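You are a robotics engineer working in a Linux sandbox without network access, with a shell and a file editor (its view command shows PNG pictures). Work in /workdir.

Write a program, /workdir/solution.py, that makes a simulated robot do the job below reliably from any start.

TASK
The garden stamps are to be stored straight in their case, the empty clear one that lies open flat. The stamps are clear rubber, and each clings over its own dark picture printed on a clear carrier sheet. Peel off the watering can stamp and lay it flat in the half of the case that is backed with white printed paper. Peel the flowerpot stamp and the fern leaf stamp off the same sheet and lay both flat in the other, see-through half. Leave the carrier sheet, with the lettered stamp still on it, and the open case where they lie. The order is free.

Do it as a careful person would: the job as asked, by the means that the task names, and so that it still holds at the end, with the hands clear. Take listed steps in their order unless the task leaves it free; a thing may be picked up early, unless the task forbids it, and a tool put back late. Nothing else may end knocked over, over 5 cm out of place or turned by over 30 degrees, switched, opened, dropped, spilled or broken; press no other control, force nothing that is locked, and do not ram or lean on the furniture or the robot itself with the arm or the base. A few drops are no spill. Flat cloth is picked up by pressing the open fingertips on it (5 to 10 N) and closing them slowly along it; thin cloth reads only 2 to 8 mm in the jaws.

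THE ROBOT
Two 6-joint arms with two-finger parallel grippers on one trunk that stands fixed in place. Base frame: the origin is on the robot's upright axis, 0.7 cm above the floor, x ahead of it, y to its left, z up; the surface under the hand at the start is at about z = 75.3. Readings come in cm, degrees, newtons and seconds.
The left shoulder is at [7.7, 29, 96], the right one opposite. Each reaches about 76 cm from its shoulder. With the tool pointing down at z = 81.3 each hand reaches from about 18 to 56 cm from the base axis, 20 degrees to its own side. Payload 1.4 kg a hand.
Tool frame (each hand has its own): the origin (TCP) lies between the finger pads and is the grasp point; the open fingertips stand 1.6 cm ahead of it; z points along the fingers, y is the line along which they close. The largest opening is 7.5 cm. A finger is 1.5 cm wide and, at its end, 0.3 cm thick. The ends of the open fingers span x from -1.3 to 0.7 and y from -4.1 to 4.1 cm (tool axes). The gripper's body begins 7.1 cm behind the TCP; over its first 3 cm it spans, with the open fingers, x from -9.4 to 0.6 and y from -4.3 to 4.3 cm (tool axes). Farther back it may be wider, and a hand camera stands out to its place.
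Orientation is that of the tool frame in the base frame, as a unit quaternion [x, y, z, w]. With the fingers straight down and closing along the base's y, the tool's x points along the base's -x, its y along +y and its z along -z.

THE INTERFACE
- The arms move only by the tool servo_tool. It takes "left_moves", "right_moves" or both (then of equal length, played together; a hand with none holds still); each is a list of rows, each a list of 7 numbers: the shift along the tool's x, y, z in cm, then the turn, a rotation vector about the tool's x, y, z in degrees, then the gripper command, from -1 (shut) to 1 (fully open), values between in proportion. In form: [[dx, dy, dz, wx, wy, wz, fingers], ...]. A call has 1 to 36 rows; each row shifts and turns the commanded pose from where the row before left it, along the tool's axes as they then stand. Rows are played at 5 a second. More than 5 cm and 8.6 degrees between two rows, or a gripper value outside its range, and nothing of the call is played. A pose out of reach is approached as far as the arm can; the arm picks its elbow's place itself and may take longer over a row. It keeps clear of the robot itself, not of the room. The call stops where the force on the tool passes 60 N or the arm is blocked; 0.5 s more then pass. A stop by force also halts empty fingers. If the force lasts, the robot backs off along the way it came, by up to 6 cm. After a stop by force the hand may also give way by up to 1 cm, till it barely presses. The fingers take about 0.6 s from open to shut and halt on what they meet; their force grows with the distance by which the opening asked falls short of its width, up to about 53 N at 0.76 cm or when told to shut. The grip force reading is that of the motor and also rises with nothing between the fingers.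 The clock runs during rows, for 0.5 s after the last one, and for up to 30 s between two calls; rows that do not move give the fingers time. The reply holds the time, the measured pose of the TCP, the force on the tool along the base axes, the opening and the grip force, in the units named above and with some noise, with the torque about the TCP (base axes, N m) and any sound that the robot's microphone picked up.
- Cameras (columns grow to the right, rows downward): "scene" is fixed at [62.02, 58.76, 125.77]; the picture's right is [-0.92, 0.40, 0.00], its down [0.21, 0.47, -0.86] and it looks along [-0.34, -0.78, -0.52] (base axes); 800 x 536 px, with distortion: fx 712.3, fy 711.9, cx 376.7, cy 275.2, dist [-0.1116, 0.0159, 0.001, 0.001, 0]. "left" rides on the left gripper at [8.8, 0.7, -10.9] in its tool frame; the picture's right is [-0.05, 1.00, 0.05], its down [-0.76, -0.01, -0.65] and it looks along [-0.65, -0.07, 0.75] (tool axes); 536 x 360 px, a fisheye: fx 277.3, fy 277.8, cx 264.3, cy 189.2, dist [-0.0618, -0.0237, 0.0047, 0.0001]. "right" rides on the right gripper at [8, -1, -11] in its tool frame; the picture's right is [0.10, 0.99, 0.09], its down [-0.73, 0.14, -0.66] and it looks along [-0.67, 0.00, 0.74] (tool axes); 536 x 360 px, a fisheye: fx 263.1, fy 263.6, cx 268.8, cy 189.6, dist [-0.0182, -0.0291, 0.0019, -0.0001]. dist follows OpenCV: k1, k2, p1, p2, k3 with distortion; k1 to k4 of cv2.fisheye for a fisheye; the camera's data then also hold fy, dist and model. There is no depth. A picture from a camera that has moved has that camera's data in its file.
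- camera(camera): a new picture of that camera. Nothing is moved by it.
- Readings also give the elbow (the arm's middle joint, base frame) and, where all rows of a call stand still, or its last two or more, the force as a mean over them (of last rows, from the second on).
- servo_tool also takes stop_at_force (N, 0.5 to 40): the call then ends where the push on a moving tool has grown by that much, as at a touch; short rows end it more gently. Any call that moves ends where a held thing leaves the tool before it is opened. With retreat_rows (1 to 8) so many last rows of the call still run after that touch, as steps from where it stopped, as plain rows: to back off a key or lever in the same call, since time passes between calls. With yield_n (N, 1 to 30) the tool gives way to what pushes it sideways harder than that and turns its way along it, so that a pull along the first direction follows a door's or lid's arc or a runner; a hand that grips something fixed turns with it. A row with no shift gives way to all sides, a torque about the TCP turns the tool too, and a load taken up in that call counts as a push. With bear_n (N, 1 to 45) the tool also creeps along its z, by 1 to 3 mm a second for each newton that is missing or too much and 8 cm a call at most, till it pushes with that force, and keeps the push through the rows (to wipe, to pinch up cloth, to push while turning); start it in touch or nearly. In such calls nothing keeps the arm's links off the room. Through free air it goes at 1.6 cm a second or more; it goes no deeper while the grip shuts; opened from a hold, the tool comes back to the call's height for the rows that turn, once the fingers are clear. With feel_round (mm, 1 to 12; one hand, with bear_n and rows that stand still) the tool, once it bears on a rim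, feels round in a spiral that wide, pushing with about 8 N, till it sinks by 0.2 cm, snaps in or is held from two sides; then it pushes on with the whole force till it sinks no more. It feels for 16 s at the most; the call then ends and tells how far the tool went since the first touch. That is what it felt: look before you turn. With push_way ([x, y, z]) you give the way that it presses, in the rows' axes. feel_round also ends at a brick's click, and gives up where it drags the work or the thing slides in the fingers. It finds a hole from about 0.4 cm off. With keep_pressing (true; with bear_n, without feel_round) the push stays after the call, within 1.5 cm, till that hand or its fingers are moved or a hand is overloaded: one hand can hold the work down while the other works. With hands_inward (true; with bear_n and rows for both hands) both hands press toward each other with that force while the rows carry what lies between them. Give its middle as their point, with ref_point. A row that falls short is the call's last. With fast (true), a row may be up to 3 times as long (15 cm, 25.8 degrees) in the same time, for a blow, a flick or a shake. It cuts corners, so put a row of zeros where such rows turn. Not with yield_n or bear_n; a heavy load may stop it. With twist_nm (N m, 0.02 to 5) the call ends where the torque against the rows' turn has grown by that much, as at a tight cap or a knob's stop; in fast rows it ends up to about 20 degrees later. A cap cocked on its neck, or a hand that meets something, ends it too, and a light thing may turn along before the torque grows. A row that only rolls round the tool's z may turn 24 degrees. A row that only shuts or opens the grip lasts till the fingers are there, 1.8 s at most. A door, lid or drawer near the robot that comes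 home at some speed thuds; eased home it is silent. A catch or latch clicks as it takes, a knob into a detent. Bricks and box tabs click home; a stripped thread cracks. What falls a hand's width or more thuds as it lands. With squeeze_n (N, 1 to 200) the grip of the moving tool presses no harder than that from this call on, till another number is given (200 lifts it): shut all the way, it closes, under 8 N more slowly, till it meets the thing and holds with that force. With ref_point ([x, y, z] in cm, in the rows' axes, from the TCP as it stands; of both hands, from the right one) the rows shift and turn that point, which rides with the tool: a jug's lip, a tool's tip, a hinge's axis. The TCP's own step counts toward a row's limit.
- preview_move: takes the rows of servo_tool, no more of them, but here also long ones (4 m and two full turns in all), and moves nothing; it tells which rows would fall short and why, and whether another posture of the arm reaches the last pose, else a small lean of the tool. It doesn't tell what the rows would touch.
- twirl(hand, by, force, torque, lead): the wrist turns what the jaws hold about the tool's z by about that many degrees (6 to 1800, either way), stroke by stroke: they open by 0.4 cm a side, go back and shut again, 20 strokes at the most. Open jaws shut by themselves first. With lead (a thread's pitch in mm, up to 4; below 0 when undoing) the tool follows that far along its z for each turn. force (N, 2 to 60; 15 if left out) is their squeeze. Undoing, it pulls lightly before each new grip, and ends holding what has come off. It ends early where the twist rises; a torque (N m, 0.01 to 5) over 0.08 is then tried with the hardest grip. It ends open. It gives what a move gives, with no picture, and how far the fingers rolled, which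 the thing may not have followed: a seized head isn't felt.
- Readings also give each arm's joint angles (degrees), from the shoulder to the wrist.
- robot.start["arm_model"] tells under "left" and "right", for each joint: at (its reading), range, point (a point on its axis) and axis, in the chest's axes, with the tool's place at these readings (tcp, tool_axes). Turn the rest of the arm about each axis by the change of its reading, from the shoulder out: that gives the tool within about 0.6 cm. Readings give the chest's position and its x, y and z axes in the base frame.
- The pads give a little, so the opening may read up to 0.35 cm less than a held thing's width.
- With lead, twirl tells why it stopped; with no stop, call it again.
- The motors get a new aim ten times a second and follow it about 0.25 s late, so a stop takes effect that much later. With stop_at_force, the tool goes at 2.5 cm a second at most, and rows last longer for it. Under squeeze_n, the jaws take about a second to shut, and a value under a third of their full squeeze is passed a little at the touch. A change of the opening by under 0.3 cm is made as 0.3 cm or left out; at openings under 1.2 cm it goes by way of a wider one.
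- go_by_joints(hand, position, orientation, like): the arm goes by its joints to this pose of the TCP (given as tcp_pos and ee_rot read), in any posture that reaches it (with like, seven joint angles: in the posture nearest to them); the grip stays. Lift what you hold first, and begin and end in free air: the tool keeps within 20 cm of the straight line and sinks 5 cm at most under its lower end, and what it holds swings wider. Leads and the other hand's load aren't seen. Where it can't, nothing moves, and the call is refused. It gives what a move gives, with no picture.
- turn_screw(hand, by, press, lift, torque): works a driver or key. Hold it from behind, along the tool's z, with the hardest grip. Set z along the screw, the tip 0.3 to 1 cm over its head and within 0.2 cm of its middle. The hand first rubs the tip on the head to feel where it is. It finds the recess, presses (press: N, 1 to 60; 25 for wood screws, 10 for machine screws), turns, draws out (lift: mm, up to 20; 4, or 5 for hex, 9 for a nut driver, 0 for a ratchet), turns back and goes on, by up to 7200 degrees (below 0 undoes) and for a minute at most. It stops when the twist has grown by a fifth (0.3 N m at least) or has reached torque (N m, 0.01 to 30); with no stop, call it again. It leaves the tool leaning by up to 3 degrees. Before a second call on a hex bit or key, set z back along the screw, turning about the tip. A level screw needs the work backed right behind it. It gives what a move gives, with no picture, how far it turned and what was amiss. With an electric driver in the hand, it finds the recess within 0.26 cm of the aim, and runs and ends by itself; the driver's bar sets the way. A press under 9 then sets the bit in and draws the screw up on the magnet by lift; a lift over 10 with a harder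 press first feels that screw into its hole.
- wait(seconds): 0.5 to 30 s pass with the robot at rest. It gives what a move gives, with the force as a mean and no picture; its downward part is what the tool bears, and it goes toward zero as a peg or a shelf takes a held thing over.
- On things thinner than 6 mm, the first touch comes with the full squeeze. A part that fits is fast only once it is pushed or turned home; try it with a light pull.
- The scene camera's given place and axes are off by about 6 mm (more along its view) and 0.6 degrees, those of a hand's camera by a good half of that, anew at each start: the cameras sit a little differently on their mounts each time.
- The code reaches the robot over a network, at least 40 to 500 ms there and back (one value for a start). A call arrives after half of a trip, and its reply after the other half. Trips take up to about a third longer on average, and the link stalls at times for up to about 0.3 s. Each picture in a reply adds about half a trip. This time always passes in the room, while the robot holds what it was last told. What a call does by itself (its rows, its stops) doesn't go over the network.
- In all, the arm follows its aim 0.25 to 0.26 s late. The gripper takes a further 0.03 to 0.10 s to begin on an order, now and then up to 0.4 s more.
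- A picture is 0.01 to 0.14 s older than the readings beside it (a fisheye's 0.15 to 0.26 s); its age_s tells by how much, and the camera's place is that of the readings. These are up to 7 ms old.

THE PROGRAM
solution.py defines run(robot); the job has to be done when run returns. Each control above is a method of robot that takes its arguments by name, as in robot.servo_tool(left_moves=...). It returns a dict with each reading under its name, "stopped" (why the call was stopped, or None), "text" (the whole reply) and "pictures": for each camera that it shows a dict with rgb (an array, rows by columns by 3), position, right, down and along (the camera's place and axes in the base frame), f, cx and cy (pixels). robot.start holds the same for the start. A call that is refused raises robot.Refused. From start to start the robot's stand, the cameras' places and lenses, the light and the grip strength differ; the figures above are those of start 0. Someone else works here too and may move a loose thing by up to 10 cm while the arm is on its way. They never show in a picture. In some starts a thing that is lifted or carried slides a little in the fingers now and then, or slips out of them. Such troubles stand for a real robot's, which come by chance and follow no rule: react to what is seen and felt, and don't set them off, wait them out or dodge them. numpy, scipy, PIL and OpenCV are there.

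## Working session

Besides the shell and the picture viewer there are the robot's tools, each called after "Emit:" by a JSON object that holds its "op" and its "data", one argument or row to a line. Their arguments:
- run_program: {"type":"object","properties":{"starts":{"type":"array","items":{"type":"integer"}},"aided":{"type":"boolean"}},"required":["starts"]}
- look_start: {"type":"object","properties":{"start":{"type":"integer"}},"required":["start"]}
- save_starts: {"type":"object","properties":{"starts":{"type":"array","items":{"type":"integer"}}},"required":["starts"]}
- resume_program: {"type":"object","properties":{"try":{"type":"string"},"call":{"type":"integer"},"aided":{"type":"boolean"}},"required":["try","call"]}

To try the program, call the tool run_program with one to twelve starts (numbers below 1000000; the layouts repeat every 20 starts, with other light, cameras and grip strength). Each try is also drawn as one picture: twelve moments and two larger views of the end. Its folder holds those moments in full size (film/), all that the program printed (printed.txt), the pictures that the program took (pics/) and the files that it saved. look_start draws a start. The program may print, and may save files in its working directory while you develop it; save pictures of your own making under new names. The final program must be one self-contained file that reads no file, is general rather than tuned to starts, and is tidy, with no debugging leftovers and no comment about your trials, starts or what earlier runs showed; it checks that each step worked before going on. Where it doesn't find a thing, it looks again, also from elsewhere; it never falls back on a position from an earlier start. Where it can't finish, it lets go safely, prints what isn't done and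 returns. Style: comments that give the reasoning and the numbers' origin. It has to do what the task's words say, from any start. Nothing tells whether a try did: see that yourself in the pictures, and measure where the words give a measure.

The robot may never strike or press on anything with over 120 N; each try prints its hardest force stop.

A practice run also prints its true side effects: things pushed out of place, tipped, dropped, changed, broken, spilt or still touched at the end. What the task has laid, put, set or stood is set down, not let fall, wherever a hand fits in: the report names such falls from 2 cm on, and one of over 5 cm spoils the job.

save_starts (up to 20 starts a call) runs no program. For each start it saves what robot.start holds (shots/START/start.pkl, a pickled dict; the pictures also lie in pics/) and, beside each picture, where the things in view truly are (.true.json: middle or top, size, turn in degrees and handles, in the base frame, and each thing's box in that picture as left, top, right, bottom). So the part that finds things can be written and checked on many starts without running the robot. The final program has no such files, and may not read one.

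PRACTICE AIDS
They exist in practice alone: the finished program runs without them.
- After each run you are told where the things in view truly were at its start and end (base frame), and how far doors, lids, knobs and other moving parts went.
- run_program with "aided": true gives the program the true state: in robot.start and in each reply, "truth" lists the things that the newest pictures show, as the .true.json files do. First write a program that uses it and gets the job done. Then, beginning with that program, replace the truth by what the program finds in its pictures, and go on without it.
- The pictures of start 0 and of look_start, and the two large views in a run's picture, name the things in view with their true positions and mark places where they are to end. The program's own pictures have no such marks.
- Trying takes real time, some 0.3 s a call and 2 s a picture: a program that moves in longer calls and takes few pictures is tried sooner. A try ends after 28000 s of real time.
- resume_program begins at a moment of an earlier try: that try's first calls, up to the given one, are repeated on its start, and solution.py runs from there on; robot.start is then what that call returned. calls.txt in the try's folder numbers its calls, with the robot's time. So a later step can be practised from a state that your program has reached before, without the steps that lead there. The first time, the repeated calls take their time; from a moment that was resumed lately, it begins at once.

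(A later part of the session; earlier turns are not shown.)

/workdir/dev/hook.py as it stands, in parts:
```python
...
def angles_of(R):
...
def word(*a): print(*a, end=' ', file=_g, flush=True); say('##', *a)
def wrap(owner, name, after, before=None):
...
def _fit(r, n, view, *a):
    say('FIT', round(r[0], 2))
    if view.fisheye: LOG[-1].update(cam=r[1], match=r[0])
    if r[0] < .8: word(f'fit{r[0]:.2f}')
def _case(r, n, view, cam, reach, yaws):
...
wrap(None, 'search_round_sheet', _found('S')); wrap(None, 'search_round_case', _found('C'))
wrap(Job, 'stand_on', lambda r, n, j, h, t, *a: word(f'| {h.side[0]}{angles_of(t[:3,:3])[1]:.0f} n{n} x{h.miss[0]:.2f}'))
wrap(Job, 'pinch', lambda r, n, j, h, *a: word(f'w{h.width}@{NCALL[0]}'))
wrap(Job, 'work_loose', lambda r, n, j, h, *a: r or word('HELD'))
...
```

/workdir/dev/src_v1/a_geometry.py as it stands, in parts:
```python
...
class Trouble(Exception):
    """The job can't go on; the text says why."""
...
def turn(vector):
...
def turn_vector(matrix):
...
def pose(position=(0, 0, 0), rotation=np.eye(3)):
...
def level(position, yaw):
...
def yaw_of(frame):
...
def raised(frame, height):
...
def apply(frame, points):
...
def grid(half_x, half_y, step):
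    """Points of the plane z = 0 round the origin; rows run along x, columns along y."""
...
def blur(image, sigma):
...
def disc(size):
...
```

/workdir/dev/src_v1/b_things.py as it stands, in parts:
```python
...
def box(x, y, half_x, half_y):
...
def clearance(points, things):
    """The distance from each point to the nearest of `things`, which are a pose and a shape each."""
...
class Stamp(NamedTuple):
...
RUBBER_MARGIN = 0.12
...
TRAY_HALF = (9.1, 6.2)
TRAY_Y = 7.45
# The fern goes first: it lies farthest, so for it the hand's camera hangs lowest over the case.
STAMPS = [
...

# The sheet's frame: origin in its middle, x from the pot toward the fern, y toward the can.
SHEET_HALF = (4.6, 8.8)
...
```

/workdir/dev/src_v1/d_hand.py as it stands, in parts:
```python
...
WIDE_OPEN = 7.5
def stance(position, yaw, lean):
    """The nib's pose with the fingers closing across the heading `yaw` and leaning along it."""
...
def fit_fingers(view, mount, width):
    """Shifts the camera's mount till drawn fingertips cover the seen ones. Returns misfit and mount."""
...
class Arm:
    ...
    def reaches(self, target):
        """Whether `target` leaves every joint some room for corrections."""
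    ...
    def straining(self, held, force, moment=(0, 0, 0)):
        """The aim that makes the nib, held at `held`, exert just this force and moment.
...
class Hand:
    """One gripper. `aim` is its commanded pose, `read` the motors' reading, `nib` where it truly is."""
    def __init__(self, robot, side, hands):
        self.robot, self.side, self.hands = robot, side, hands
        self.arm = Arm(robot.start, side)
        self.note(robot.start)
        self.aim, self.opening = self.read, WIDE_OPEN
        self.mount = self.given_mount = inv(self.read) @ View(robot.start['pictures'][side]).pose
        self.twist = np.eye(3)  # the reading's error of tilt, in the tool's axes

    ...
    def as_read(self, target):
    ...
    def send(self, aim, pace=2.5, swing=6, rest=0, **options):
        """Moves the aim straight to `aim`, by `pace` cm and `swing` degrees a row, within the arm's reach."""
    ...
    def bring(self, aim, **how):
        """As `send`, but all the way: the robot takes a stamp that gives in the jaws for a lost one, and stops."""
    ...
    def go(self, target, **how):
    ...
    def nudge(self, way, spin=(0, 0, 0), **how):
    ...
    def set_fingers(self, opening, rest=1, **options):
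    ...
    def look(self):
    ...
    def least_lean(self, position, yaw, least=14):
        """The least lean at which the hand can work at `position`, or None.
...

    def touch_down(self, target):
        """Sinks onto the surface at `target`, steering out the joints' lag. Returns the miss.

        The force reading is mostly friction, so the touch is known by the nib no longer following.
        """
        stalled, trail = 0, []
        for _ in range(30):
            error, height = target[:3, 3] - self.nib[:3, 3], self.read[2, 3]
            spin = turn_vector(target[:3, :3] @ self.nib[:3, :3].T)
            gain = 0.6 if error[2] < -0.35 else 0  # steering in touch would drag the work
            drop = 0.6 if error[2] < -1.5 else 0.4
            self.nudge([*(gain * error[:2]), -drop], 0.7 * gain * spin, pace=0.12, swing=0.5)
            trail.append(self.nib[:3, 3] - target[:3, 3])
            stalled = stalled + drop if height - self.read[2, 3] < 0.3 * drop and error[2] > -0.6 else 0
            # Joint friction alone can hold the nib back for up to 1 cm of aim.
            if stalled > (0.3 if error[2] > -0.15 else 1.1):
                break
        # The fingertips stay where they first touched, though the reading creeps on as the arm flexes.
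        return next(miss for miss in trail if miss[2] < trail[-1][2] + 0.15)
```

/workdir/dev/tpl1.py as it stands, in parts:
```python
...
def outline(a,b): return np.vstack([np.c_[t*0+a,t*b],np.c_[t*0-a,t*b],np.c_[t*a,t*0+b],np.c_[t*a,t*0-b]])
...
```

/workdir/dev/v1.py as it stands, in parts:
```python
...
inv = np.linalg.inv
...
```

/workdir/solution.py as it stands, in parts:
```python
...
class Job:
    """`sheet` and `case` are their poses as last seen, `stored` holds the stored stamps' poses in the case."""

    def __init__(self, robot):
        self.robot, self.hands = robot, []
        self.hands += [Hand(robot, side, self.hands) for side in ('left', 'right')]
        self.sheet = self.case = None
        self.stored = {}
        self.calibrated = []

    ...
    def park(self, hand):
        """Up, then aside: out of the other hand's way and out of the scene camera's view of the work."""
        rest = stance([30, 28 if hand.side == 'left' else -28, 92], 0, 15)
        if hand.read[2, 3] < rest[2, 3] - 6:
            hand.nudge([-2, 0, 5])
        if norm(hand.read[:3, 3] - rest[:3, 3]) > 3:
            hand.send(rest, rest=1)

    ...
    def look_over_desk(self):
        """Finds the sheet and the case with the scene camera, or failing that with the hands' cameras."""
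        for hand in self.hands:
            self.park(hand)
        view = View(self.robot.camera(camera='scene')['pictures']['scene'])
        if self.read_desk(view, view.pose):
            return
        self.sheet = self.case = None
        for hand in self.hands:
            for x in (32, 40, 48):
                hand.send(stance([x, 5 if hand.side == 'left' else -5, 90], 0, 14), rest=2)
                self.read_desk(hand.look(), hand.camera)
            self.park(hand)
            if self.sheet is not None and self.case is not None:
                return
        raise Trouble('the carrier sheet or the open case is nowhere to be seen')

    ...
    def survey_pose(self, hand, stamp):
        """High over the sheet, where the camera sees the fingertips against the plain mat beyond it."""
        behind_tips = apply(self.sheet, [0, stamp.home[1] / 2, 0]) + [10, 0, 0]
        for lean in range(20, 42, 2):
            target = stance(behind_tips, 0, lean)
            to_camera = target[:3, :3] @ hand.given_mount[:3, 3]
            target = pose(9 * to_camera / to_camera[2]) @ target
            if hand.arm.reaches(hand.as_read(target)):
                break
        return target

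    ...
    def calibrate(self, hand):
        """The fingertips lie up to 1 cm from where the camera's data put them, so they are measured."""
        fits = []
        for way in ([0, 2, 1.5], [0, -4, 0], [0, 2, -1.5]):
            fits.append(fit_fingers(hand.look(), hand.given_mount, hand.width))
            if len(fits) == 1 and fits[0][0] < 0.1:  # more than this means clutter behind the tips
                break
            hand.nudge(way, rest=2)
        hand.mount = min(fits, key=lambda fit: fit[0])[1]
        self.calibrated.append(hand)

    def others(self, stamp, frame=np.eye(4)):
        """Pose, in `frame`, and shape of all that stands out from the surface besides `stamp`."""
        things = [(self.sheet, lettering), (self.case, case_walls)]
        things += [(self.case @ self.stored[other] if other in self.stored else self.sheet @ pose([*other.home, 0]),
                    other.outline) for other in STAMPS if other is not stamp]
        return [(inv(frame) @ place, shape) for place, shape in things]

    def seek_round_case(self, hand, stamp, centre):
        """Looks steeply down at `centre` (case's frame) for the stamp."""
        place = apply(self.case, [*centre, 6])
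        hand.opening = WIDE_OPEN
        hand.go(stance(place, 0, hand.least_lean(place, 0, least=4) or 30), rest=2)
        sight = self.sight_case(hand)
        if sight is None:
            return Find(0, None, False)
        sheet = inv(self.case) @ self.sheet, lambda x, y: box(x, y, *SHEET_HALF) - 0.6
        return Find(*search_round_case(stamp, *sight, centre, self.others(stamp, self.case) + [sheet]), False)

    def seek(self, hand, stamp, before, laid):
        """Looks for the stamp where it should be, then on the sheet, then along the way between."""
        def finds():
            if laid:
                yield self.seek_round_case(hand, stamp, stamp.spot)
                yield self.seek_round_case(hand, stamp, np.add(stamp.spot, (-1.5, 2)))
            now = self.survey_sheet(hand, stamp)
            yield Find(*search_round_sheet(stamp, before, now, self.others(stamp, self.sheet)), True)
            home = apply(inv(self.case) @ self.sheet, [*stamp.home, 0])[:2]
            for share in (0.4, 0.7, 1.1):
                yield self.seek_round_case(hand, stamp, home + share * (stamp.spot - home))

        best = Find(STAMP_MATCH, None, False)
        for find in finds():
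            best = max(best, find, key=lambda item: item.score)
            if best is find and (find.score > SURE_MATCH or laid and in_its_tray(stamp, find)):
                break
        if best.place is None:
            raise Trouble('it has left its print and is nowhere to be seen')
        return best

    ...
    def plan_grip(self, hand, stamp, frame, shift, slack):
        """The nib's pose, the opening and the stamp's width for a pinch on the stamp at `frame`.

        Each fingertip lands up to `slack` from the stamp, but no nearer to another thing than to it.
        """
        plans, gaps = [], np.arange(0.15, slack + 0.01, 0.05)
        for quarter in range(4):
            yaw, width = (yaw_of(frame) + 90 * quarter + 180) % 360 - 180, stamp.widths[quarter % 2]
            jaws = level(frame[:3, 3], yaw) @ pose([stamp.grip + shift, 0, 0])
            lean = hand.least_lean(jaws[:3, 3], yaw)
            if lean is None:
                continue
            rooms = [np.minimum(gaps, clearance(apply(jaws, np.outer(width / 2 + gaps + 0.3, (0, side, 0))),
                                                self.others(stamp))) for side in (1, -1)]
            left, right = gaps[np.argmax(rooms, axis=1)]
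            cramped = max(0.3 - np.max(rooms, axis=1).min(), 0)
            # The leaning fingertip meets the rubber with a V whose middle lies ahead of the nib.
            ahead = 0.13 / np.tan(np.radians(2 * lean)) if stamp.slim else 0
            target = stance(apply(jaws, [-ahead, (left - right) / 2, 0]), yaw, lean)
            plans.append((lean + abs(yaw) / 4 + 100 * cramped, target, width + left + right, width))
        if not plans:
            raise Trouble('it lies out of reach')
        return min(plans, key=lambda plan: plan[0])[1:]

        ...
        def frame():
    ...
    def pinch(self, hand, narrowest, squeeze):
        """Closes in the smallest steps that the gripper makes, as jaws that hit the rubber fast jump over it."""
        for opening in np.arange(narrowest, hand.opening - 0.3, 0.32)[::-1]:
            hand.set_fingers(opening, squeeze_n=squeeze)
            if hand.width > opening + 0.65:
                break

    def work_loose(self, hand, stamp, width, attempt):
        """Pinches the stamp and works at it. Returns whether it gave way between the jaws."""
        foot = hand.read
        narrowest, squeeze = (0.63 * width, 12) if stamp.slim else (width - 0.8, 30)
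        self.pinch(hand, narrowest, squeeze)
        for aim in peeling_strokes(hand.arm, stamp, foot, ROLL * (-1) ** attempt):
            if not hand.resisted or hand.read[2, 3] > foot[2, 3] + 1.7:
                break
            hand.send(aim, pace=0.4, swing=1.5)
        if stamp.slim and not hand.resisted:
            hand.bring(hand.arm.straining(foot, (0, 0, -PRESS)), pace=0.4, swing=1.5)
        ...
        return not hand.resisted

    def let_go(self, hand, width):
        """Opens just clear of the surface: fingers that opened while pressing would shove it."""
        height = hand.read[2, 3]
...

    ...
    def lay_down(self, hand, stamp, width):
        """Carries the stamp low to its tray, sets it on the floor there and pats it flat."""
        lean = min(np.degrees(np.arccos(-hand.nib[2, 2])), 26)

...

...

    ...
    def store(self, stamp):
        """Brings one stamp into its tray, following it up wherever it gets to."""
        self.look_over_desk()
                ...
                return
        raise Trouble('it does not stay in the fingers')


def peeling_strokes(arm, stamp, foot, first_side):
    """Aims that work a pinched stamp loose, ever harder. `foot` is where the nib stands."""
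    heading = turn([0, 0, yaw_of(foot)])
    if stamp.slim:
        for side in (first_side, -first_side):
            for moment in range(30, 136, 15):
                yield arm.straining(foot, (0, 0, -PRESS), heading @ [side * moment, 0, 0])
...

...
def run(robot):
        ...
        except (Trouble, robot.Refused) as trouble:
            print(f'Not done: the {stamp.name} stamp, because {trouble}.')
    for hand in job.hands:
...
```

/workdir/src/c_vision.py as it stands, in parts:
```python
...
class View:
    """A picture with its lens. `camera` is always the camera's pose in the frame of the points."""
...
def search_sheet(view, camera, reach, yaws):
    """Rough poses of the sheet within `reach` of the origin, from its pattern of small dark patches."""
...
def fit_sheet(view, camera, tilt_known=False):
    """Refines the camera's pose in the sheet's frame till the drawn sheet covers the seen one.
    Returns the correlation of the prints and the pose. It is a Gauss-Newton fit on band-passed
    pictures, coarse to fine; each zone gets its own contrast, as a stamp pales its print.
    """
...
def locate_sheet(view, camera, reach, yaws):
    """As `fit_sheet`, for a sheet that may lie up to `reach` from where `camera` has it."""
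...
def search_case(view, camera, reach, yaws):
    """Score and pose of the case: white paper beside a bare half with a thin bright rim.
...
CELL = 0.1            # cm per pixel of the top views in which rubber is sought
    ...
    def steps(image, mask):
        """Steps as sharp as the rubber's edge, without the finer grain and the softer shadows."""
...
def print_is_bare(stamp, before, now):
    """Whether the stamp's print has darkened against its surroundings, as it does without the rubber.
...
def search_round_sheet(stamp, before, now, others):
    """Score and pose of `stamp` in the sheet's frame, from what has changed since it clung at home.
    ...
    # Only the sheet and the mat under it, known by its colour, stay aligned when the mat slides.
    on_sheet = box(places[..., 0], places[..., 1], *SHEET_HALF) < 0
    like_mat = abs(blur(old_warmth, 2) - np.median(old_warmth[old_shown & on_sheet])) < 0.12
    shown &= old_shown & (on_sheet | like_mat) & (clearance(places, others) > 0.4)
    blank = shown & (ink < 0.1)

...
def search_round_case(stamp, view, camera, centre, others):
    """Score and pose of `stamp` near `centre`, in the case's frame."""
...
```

View /workdir/dev/m.png

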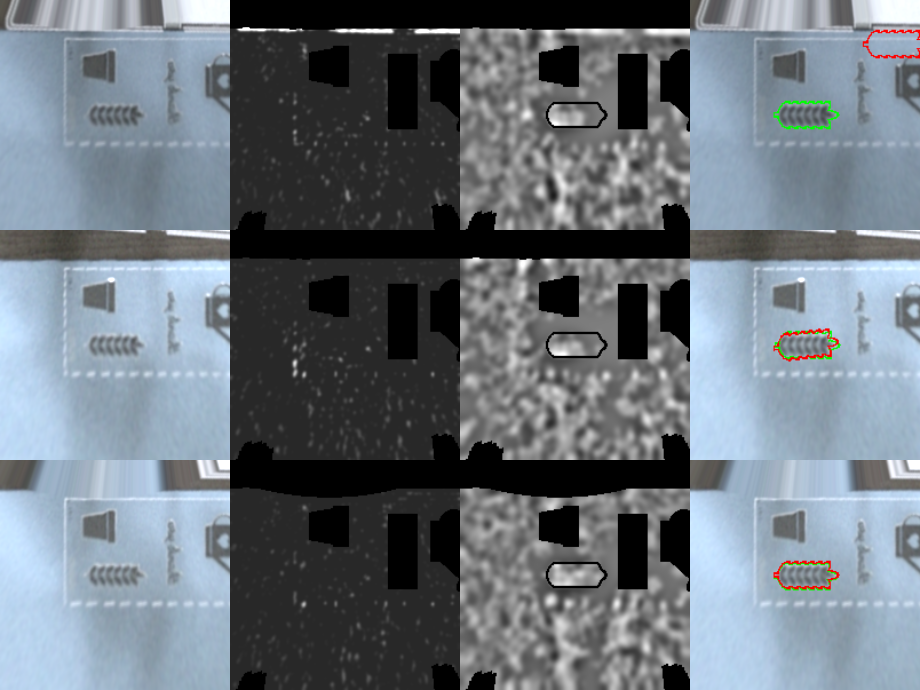

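```bash
cd /workdir && python3 - <<'E'
def sub(path, a, b):
    s=open(path).read(); assert s.count(a)==1,(path,a,s.count(a)); open(path,'w').write(s.replace(a,b))
V='src/c_vision.py'
sub(V,'''    on_sheet = box(places[..., 0], places[..., 1], *SHEET_HALF) < 0
    like_mat = abs(blur(old_warmth, 2) - np.median(old_warmth[old_shown & on_sheet])) < 0.12
    shown &= old_shown & (on_sheet | like_mat) & (clearance(places, others) > 0.4)
''','''    on_sheet = box(places[..., 0], places[..., 1], *SHEET_HALF) < 0
    off_colour = np.maximum(*(abs(blur(image, 2) - np.median(image[on_sheet])) for image in (old_warmth, warmth)))
    shown &= old_shown & (on_sheet | (cv2.dilate(off_colour, disc(5)) < 0.12)) & (clearance(places, others) > 0.4)
''')
H='src/d_hand.py'
s=open(H).read(); s=s[:s.index('    def touch_down(')]
s+='''    def touch_down(self, where):
        """Sinks onto the surface, steering out the joints' lag. Returns the miss.

        `where` gives the nib's target, anew at each step. The force reading is mostly friction,
        so the touch is known by the nib no longer following its aim.
        """
        target, stalled, trail = where(), 0, []
        for _ in range(30):
            miss, height = (self.nib - target)[:3, 3], self.read[2, 3]
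            spin = turn_vector(target[:3, :3] @ self.nib[:3, :3].T)
            gain = 0.6 if miss[2] > 0.35 else 0  # steering in touch would drag the work
            drop = 0.6 if miss[2] > 1.5 else 0.4
            self.nudge([*(-gain * miss[:2]), -drop], 0.7 * gain * spin, pace=0.12, swing=0.5)
            stalled = stalled + drop if height - self.read[2, 3] < 0.3 * drop else 0
            target = where()
            trail.append((self.nib - target)[:3, 3])
            # Joint friction alone can hold the nib back for 1 cm of aim, or 2 cm after it has risen,
            # so the higher it stands above the expected surface, the longer it has to stall.
            if stalled > np.interp(trail[-1][2], (0.15, 0.2, 0.6, 1.5), (0.3, 1.1, 1.1, 3)):
                break
        # The fingertips stay where they first touched, though the reading creeps on as the arm flexes.
        return next(miss for miss in trail if miss[2] < trail[-1][2] + 0.15)

    def lift_off(self):
        """Takes the strain off the arm, then rises just clear, so that the fingers drag nothing along."""
        height = self.read[2, 3]
        self.bring(self.read, pace=0.4, swing=1.5)
        for _ in range(6):
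            self.nudge([0, 0, 0.4])
            if self.read[2, 3] > height + 0.45:  # the first 0.3 cm are only the arm unbending
                break


'''
open(H,'w').write(s)
sub(H,'''        self.aim, self.opening = self.read, WIDE_OPEN
''','''        self.aim, self.opening = self.read, WIDE_OPEN
        self.load = None  # the flat width of the stamp between the jaws
''')
E
cat > src/e_job.py <<'E'
# ------------------------------------------------------------------------------ the job

HOVER = 4.5  # the nib's height for aiming, from which even a far leaning hand sees the sheet well
CARRY = 3    # a stamp droops by up to 2 cm and has to clear the 0.7 cm rim; a lost one falls little
PRESS = 6    # N on the sheet while the jaws close, or they ride up over the 3 mm of rubber
ATTEMPTS = 6
# The fern's two points can be pinched over only 0.4 cm, so the jaws feel for them in smaller steps.
SHIFTS = (0, 0.25, -0.25, 0.5, -0.5, 0)
SHEET_MATCH = 0.6  # least scores that count as found: midway between those of the
CASE_MATCH = 0.5   # things themselves and those of the best look-alikes on the desk
STAMP_MATCH = 0.5
MARGIN = 0.1       # by this much more, a score is trusted without a second look


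class Find(NamedTuple):
    score: float
    place: np.ndarray  # a stamp's pose in the frame of the sheet, or else of the case
    on_sheet: bool


def at_home(stamp, find):
    return find.on_sheet and norm(find.place[:2, 3] - stamp.home) < 1


def in_its_tray(stamp, find):
    points = grid(4, 4, CELL)
    x, y, _ = apply(find.place, points[stamp.outline(points[..., 0], points[..., 1]) < RUBBER_MARGIN]).T
    return not find.on_sheet and box(x, y - stamp.spot[1], *TRAY_HALF).max() < -0.3


def peeling_strokes(arm, stamp, foot, first_side):
    """Aims that work a pinched stamp loose, ever harder. `foot` is where the nib stands.

    A straight pull would lift sheet and mat along with the stamp. So the fingertips keep holding
    the sheet down and prise an edge of the stamp up against it; only at the very end do they pull.
    """
    heading = turn([0, 0, yaw_of(foot)])
    if stamp.slim:  # rolling onto one fingertip raises the other end; it yields at 60 to 120 N cm
        for side in (first_side, -first_side):
            for moment in range(30, 136, 15):
                yield arm.straining(foot, (0, 0, -PRESS), heading @ [side * moment, 0, 0])
    else:  # rocking on the nib bends the pinched edge up; it yields at 7 to 10 degrees
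        for tip in (7, 0, 8, 0, 9, 0, 10, 0, 11, 0):
            yield arm.straining(pose(foot[:3, 3], turn(heading @ [0, -tip, 0]) @ foot[:3, :3]), (0, 0, -PRESS))
    for height in np.arange(0, 4, 0.5):
        yield arm.straining(raised(foot, height), (0, 0, 2))


class Job:
    """`sheet` and `case` are their poses as last seen, `stored` holds the stored stamps' poses in the case."""

    def __init__(self, robot):
        self.robot, self.hands = robot, []
        self.hands += [Hand(robot, side, self.hands) for side in ('left', 'right')]
        self.sheet = self.case = None
        self.stored = {}
        self.calibrated = []

    # -- finding things

    def park(self, hand):
        """Up, then aside: out of the other hand's way and out of the scene camera's view of the work."""
        rest = stance([30, 28 if hand.side == 'left' else -28, 92], 0, 15)
        if hand.read[2, 3] < rest[2, 3] - 6:
            hand.nudge([-2, 0, 5])
        if norm(hand.read[:3, 3] - rest[:3, 3]) > 3:
            hand.bring(rest, rest=1)

    def read_desk(self, view, camera):
        """Searches a whole picture for the sheet and the case. Returns whether it showed each."""
        desk = pose([45, 0, 76])  # the middle of what the arms reach, at about the desk's height
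        for _, guess in search_sheet(view, inv(desk) @ camera, 30, range(0, 360, 8))[:3]:
            match, fitted = fit_sheet(view, inv(desk @ guess) @ camera, tilt_known=not view.fisheye)
            if match > SHEET_MATCH:
                sheet = camera @ inv(fitted)
                self.sheet = level(sheet[:3, 3], yaw_of(sheet))
                desk[2, 3] = sheet[2, 3]
                break
        rough = desk @ search_case(view, inv(desk) @ camera, 30, range(0, 360, 6))[1]
        score, correction = search_case(view, inv(rough) @ camera, 2, range(-3, 4))
        if score > CASE_MATCH:
            self.case = rough @ correction
        return np.array([match > SHEET_MATCH, score > CASE_MATCH])

    def look_over_desk(self):
        """Finds the sheet and the case with the scene camera, or failing that with the hands' cameras."""
        for hand in self.hands:
            self.park(hand)
        view = View(self.robot.camera(camera='scene')['pictures']['scene'])
        seen = self.read_desk(view, view.pose)
        for hand in sorted(self.hands, key=lambda hand: bool(hand.load)):
            if seen.all():
                return
            for x in (32, 40, 48):
                hand.bring(stance([x, 5 if hand.side == 'left' else -5, 90], 0, 14), rest=2)
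                seen |= self.read_desk(hand.look(), hand.camera)
            self.park(hand)
        if not seen.all():
            raise Trouble('the carrier sheet or the open case is nowhere to be seen')

    def fix_sheet(self, hand, camera):
        """Fixes the sheet's pose against this hand's readings, from its camera's pose in the sheet's frame.

        The sheet lies level, so a tilt that it seems to have is the reading's error.
        """
        nib = camera @ inv(hand.mount)
        heading = turn([0, 0, yaw_of(hand.read) - yaw_of(nib)])
        self.sheet = pose(hand.read[:3, 3] - heading @ nib[:3, 3], heading)
        self.case[2, 3] = self.sheet[2, 3]  # the trays' floors are level with the sheet
        hand.twist = hand.read[:3, :3].T @ heading @ nib[:3, :3]

    def sight_sheet(self, hand, reach=5, yaws=(-6, 0, 6)):
        """Fixes the sheet's pose anew. Returns the view and its camera in the sheet's frame, or None."""
        view = hand.look()
        match, camera = locate_sheet(view, inv(self.sheet) @ hand.camera, reach, yaws)
        if match < SHEET_MATCH:
            return None
        self.fix_sheet(hand, camera)
        return view, camera

    def sight_case(self, hand):
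        """Fixes the case's pose anew. Returns the view and its camera in the case's frame, or None."""
        view = hand.look()
        # The case tells little about the camera's height and tilt; the sheet does, if it is in view.
        match, camera = locate_sheet(view, inv(self.sheet) @ hand.camera, 5, (-6, 0, 6))
        if match > SHEET_MATCH + 2 * MARGIN:
            self.fix_sheet(hand, camera)
        score, found = search_case(view, inv(self.case) @ hand.camera, 12, range(-36, 37, 3))
        if score < CASE_MATCH:
            return None
        self.case = self.case @ found
        return view, inv(self.case) @ hand.camera

    def survey_pose(self, hand, stamp):
        """High over the sheet, where the camera sees the fingertips against the plain mat beyond it."""
        behind_tips = apply(self.sheet, [0, stamp.home[1] / 2, 0]) + [10, 0, 0]
        for lean in range(20, 42, 2):
            target = stance(behind_tips, 0, lean)
            to_camera = target[:3, :3] @ hand.given_mount[:3, 3]
            target = pose(9 * to_camera / to_camera[2]) @ target
            if hand.arm.reaches(hand.as_read(target)):
                break
        return target

    def survey_sheet(self, hand, stamp):
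        """A steep look at the whole sheet, always from the same place so that two of them compare."""
        for tries_left in range(4, -1, -1):
            place = self.survey_pose(hand, stamp)
            hand.opening = WIDE_OPEN
            hand.go(place, rest=2)
            if hand not in self.calibrated:
                self.calibrate(hand)
            sight = self.sight_sheet(hand, 12, range(-36, 37, 6))
            if not sight:
                self.look_over_desk()
            elif norm((self.survey_pose(hand, stamp) - place)[:3, 3]) < 1 or not tries_left:
                return sight
        raise Trouble('the hand\'s camera does not find the carrier sheet')

    def calibrate(self, hand):
        """The fingertips lie up to 1 cm from where the camera's data put them, so they are measured."""
        fits = []
        for way in ([0, 2, 1.5], [0, -4, 0], [0, 2, -1.5]):
            fits.append(fit_fingers(hand.look(), hand.given_mount, hand.width))
            if len(fits) == 1 and fits[0][0] < 0.1:  # more than this means clutter behind the tips
                break
            hand.nudge(way, rest=2)
        hand.mount = min(fits, key=lambda fit: fit[0])[1]
        self.calibrated.append(hand)

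    def others(self, stamp, frame=np.eye(4)):
        """Pose, in `frame`, and shape of all that stands out from the surface besides `stamp`."""
        things = [(self.sheet, lettering), (self.case, case_walls)]
        things += [(self.case @ self.stored[other] if other in self.stored else self.sheet @ pose([*other.home, 0]),
                    other.outline) for other in STAMPS if other is not stamp]
        return [(inv(frame) @ place, shape) for place, shape in things]

    def seek_round_case(self, hand, stamp, centre):
        """Looks steeply down at `centre` (case's frame) for the stamp."""
        for _ in range(2):
            place = apply(self.case, [*centre, 6])
            hand.opening = WIDE_OPEN
            hand.go(stance(place, 0, hand.least_lean(place, 0, least=4) or 30), rest=2)
            sight = self.sight_case(hand)
            if sight:
                sheet = inv(self.case) @ self.sheet, lambda x, y: box(x, y, *SHEET_HALF) - 0.6
                return Find(*search_round_case(stamp, *sight, centre, self.others(stamp, self.case) + [sheet]), False)
            self.look_over_desk()
        return Find(0, np.eye(4), False)

    def seek(self, hand, stamp, before, laid):
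        """Looks for the stamp where it should be, then on the sheet, then along the way between."""
        def finds():
            for offset in ((0, 0), (-1.5, 2), (-1.5, -2)) if laid else ():
                yield self.seek_round_case(hand, stamp, np.add(stamp.spot, offset))
            now = self.survey_sheet(hand, stamp)
            yield Find(*search_round_sheet(stamp, before, now, self.others(stamp, self.sheet)), True)
            if not print_is_bare(stamp, before, now):
                yield Find(1, pose([*stamp.home, 0]), True)
            home = apply(inv(self.case) @ self.sheet, [*stamp.home, 0])[:2]
            for share in (0.4, 0.7, 1.1):
                yield self.seek_round_case(hand, stamp, home + share * (stamp.spot - home))

        best = None
        for find in finds():
            if find.score > (best.score if best else STAMP_MATCH):
                best = find
            if find.score > STAMP_MATCH + MARGIN:
                break
        if best is None:
            raise Trouble('it has left its print and is nowhere to be seen')
        return best

    # -- handling

    def plan_grip(self, hand, stamp, frame, shift, slack):
        """The nib's pose, the opening and the stamp's width for a pinch on the stamp at `frame`.

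        Each fingertip lands up to `slack` from the stamp, but no nearer to another thing than to it.
        """
        plans, gaps = [], np.arange(0.15, slack + 0.01, 0.05)
        for quarter in range(4):
            yaw, width = (yaw_of(frame) + 90 * quarter + 180) % 360 - 180, stamp.widths[quarter % 2]
            jaws = level(frame[:3, 3], yaw) @ pose([stamp.grip + shift, 0, 0])
            lean = hand.least_lean(jaws[:3, 3], yaw)
            if lean is None:
                continue
            rooms = [np.minimum(gaps, clearance(apply(jaws, np.outer(width / 2 + gaps + 0.3, (0, side, 0))),
                                                self.others(stamp))) for side in (1, -1)]
            left, right = gaps[np.argmax(rooms, axis=1)]
            cramped = max(0.3 - np.max(rooms, axis=1).min(), 0)
            # The leaning fingertip meets the rubber with a V whose middle lies ahead of the nib.
            ahead = 0.08 / np.tan(np.radians(2 * lean)) if stamp.slim else 0
            target = stance(apply(jaws, [-ahead, (left - right) / 2, 0]), yaw, lean)
            plans.append((lean + abs(yaw) / 4 + 100 * cramped, target, width + left + right, width))
        if not plans:
            raise Trouble('it lies out of reach')
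        return min(plans, key=lambda plan: plan[0])[1:]

    def frame_of(self, find):
        return (self.sheet if find.on_sheet else self.case) @ find.place

    def hover(self, hand, stamp, find, shift, slack):
        """Brings the open fingers over the stamp. Returns where they are to land, in its frame, and its width."""
        for _ in range(5):
            target, hand.opening, width = self.plan_grip(hand, stamp, self.frame_of(find), shift, slack)
            grip = inv(self.frame_of(find)) @ target
            hand.go(raised(target, HOVER), rest=2, squeeze_n=200)
            if not (self.sight_sheet(hand) if find.on_sheet else self.sight_case(hand)):
                self.survey_sheet(hand, stamp) if find.on_sheet else self.look_over_desk()
            elif norm((self.frame_of(find) @ grip - target)[:3, 3]) < 1:
                return grip, width
        raise Trouble('the hand\'s camera loses it close by')

    def stand_on(self, hand, find, grip, tolerance):
        """Sets the open fingertips down at `grip`, anew if they miss it, and presses them on.

        Returns the sights of the sheet on the way down. They are needed because the readings'
        error changes by up to 0.13 cm for each cm of height.
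        """
        def target():
            if find.on_sheet:
                view = hand.look()
                match, camera = fit_sheet(view, inv(self.sheet) @ hand.camera)
                if match > SHEET_MATCH:
                    sights.append((view, camera))
                if match > SHEET_MATCH + MARGIN:  # the last views of a far leaning hand are too flat
                    self.fix_sheet(hand, camera)
            return self.frame_of(find) @ grip

        sights = []
        for tries_left in range(4, -1, -1):
            miss = hand.touch_down(target)
            along, across, _ = abs(turn([0, 0, -yaw_of(hand.nib)]) @ miss)
            if (along < tolerance and across < 0.3) or not tries_left:
                break
            hand.lift_off()
            hand.nudge([*-miss[:2], 3], pace=0.3)
        hand.bring(hand.arm.straining(hand.read, (0, 0, -PRESS)), pace=0.3)
        return sights

    def pinch(self, hand, narrowest, squeeze):
        """Closes in the smallest steps that the gripper makes, as jaws that hit the rubber fast jump over it."""
        for opening in np.arange(narrowest, hand.opening - 0.3, 0.32)[::-1]:
            if hand.width > hand.opening + 0.65:  # by now the squeeze is full
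                break
            hand.set_fingers(opening, squeeze_n=squeeze)

    def take_hold(self, hand, stamp, find, attempt):
        """Stands the fingers on either side of the stamp. Returns the sights of the sheet on the way."""
        for shift in SHIFTS:
            # After a failed pinch the stamp may have crept unseen, so the jaws open wider.
            grip, hand.load = self.hover(hand, stamp, find, shift, 1.0 if attempt else 0.6)
            sights = self.stand_on(hand, find, grip, 0.15 if stamp.slim else 0.25)
            if not (stamp.slim and at_home(stamp, find)) or shift is SHIFTS[-1]:
                break
            opening = hand.opening
            self.pinch(hand, hand.load - 0.7, 12)
            if hand.width > hand.load - 0.15:
                break
            hand.set_fingers(opening)
            hand.lift_off()
        return sights

    def work_loose(self, hand, stamp, attempt):
        """Pinches the stamp and works at it. Returns whether it gave way between the jaws."""
        foot = hand.read
        # Once free, a stamp arches between the jaws, and they hold it by its spring alone. A light
        # squeeze keeps it from snapping out just then; where that has failed, a harder one slips less.
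        narrowest, squeeze = (0.63 * hand.load, 12) if stamp.slim else (hand.load - 0.8, 30)
        squeeze += 15 * (attempt % 3)
        self.pinch(hand, narrowest, squeeze)
        for aim in peeling_strokes(hand.arm, stamp, foot, (-1) ** attempt):
            if not hand.resisted or hand.read[2, 3] > foot[2, 3] + 1.7:
                break
            hand.send(aim, pace=0.4, swing=1.5, squeeze_n=squeeze)
        if stamp.slim and not hand.resisted:  # back on both tips, so that neither rides over the loose fern
            hand.bring(hand.arm.straining(foot, (0, 0, -PRESS)), pace=0.4, swing=1.5)
            self.pinch(hand, narrowest, squeeze)
        return not hand.resisted

    def let_go(self, hand):
        """Opens just clear of the surface: fingers that opened while pressing would shove it."""
        hand.lift_off()
        hand.set_fingers(min(hand.load + 1.4, WIDE_OPEN), rest=2, squeeze_n=200)
        hand.load = None
        hand.nudge([0, 0, HOVER], pace=0.8)

    def put_back(self, hand):
        """Sets down whatever the jaws may hold, right where they are."""
        below = pose([*hand.nib[:2, 3], self.sheet[2, 3]], hand.nib[:3, :3])
        hand.touch_down(lambda: below)
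        self.let_go(hand)

    def lift(self, hand, stamp, find, attempt):
        """Peels the stamp off what it lies on. Returns whether it came along."""
        sights = self.take_hold(hand, stamp, find, attempt)
        foot = hand.nib
        if self.work_loose(hand, stamp, attempt) or not at_home(stamp, find):
            hand.lift_off()
            hand.go(raised(foot, CARRY), pace=0.6, rest=2)
            now = self.sight_sheet(hand) if sights and at_home(stamp, find) else None
            if not now or print_is_bare(stamp, min(sights, key=lambda sight: norm((sight[1] - now[1])[:3, 3])), now):
                return True
        self.put_back(hand)
        return False

    def lay_down(self, hand, stamp):
        """Carries the stamp low to its tray, sets it on the floor there and pats it flat."""
        lean = min(np.degrees(np.arccos(-hand.nib[2, 2])), 26)  # or the camera would meet the case's rim

        def target():
            return stance(apply(self.case, [*stamp.spot, 0]), (yaw_of(self.case) + 45) % 90 - 45, lean)

        for _ in range(3):
            hand.go(pose([2, 0, CARRY]) @ target(), pace=1.5, rest=2)
            if not self.sight_case(hand):
                self.look_over_desk()
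            elif norm(target()[:2, 3] - hand.read[:2, 3]) < 5:
                break
        # Coming down backward trails a drooping stamp out flat instead of standing it on end.
        hand.go(raised(target(), 2), pace=0.5)
        hand.touch_down(target)
        foot = hand.nib
        self.let_go(hand)
        # The pinched part tends to stay arched till it is touched from above.
        hand.set_fingers(0.6, rest=3)
        hand.touch_down(lambda: pose([0.3, 0, 0.3]) @ foot)
        hand.lift_off()
        hand.nudge([0, 0, HOVER], pace=0.8)

    def choose_hand(self, stamp):
        """The hand that has to lean least; between equals, the nearer one."""
        point, yaw = apply(self.sheet, [*stamp.home, 0]), (yaw_of(self.sheet) + 90) % 180 - 90
        return min(self.hands, key=lambda hand: (hand.least_lean(point, yaw) or 90, norm(hand.read[:3, 3] - point)))

    def store(self, stamp):
        """Brings one stamp into its tray, following it up wherever it gets to."""
        if self.sheet is None or self.case is None:
            self.look_over_desk()
        hand = self.choose_hand(stamp)
        self.park(next(other for other in self.hands if other is not hand))
        before = self.survey_sheet(hand, stamp)
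        find = Find(1, pose([*stamp.home, 0]), True)
        for attempt in range(ATTEMPTS):
            lifted = self.lift(hand, stamp, find, attempt)
            if lifted:
                self.lay_down(hand, stamp)
            find = self.seek(hand, stamp, before, lifted)
            if in_its_tray(stamp, find):
                self.stored[stamp] = find.place
                return
        raise Trouble('it does not stay in the fingers')

    def withdraw(self):
        """Leaves both hands empty and clear of the work, as far as they can move."""
        for hand in self.hands:
            try:
                if hand.load:
                    self.put_back(hand)
                self.park(hand)
            except (Trouble, self.robot.Refused) as trouble:
                print(f'Not done: clearing the {hand.side} hand away, because {trouble}.')


def run(robot):
    job = Job(robot)
    for stamp in STAMPS:
        try:
            job.store(stamp)
        except (Trouble, robot.Refused) as trouble:
            print(f'Not done: the {stamp.name} stamp, because {trouble}.')
            job.withdraw()
    job.withdraw()
E
python3 - <<'E'
def sub(path, a, b):
    s=open(path).read(); assert s.count(a)==1,(path,a,s.count(a)); open(path,'w').write(s.replace(a,b))
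J='/workdir/src/e_job.py'
sub(J,'''        for shift in SHIFTS:
''','''        for count, shift in enumerate(SHIFTS, 1):
''')
sub(J,"or shift is SHIFTS[-1]:","or count == len(SHIFTS):")
B='/workdir/src/b_things.py'
s=open(B).read(); a=s.index('# The fern goes first'); b=s.index('# The sheet\'s frame')
s=s[:a]+'''# The fern needs the finest aim, so it goes last: bare prints are sharper landmarks than covered ones.
STAMPS = [
    Stamp('watering can', can_print, can_outline, (-0.9, 5.0), (3.3, 4.0), -0.9, False, (-2.5, TRAY_Y)),
    Stamp('flowerpot', pot_print, pot_print, (-2.2, -5.83), (3.0, 2.5), -0.7, False, (-3.0, -TRAY_Y)),
    Stamp('fern leaf', fern_print, fern_outline, (2.05, -4.43), (5.45, 2.0), 0.0, True, (3.5, -TRAY_Y)),
]

'''+s[b:]
open(B,'w').write(s)
K='/workdir/dev/hook.py'
sub(K,"wrap(Job, 'stand_on', lambda r, n, j, h, t, *a: word(f'| {h.side[0]}{angles_of(t[:3,:3])[1]:.0f} n{n} x{h.miss[0]:.2f}'))",
 "wrap(Job, 'stand_on', lambda r, n, j, h, *a: word(f'| {h.side[0]}{angles_of(h.nib[:3,:3])[1]:.0f} n{n} x{h.miss[0]:.2f}'))")
sub(K,"    if r[0] < .8: word(f'fit{r[0]:.2f}')","    if r[0] < .7 and not {'target', 'sight_case'} & {f.name for f in traceback.extract_stack()}: word(f'fit{r[0]:.2f}')")
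sub(K,"wrap(Job, 'pinch', lambda r, n, j, h, *a: word(","wrap(Job, 'pinch', lambda r, n, j, h, *a: n and word(")
E
sh dev/mk.sh
```

```text
(no output)
```

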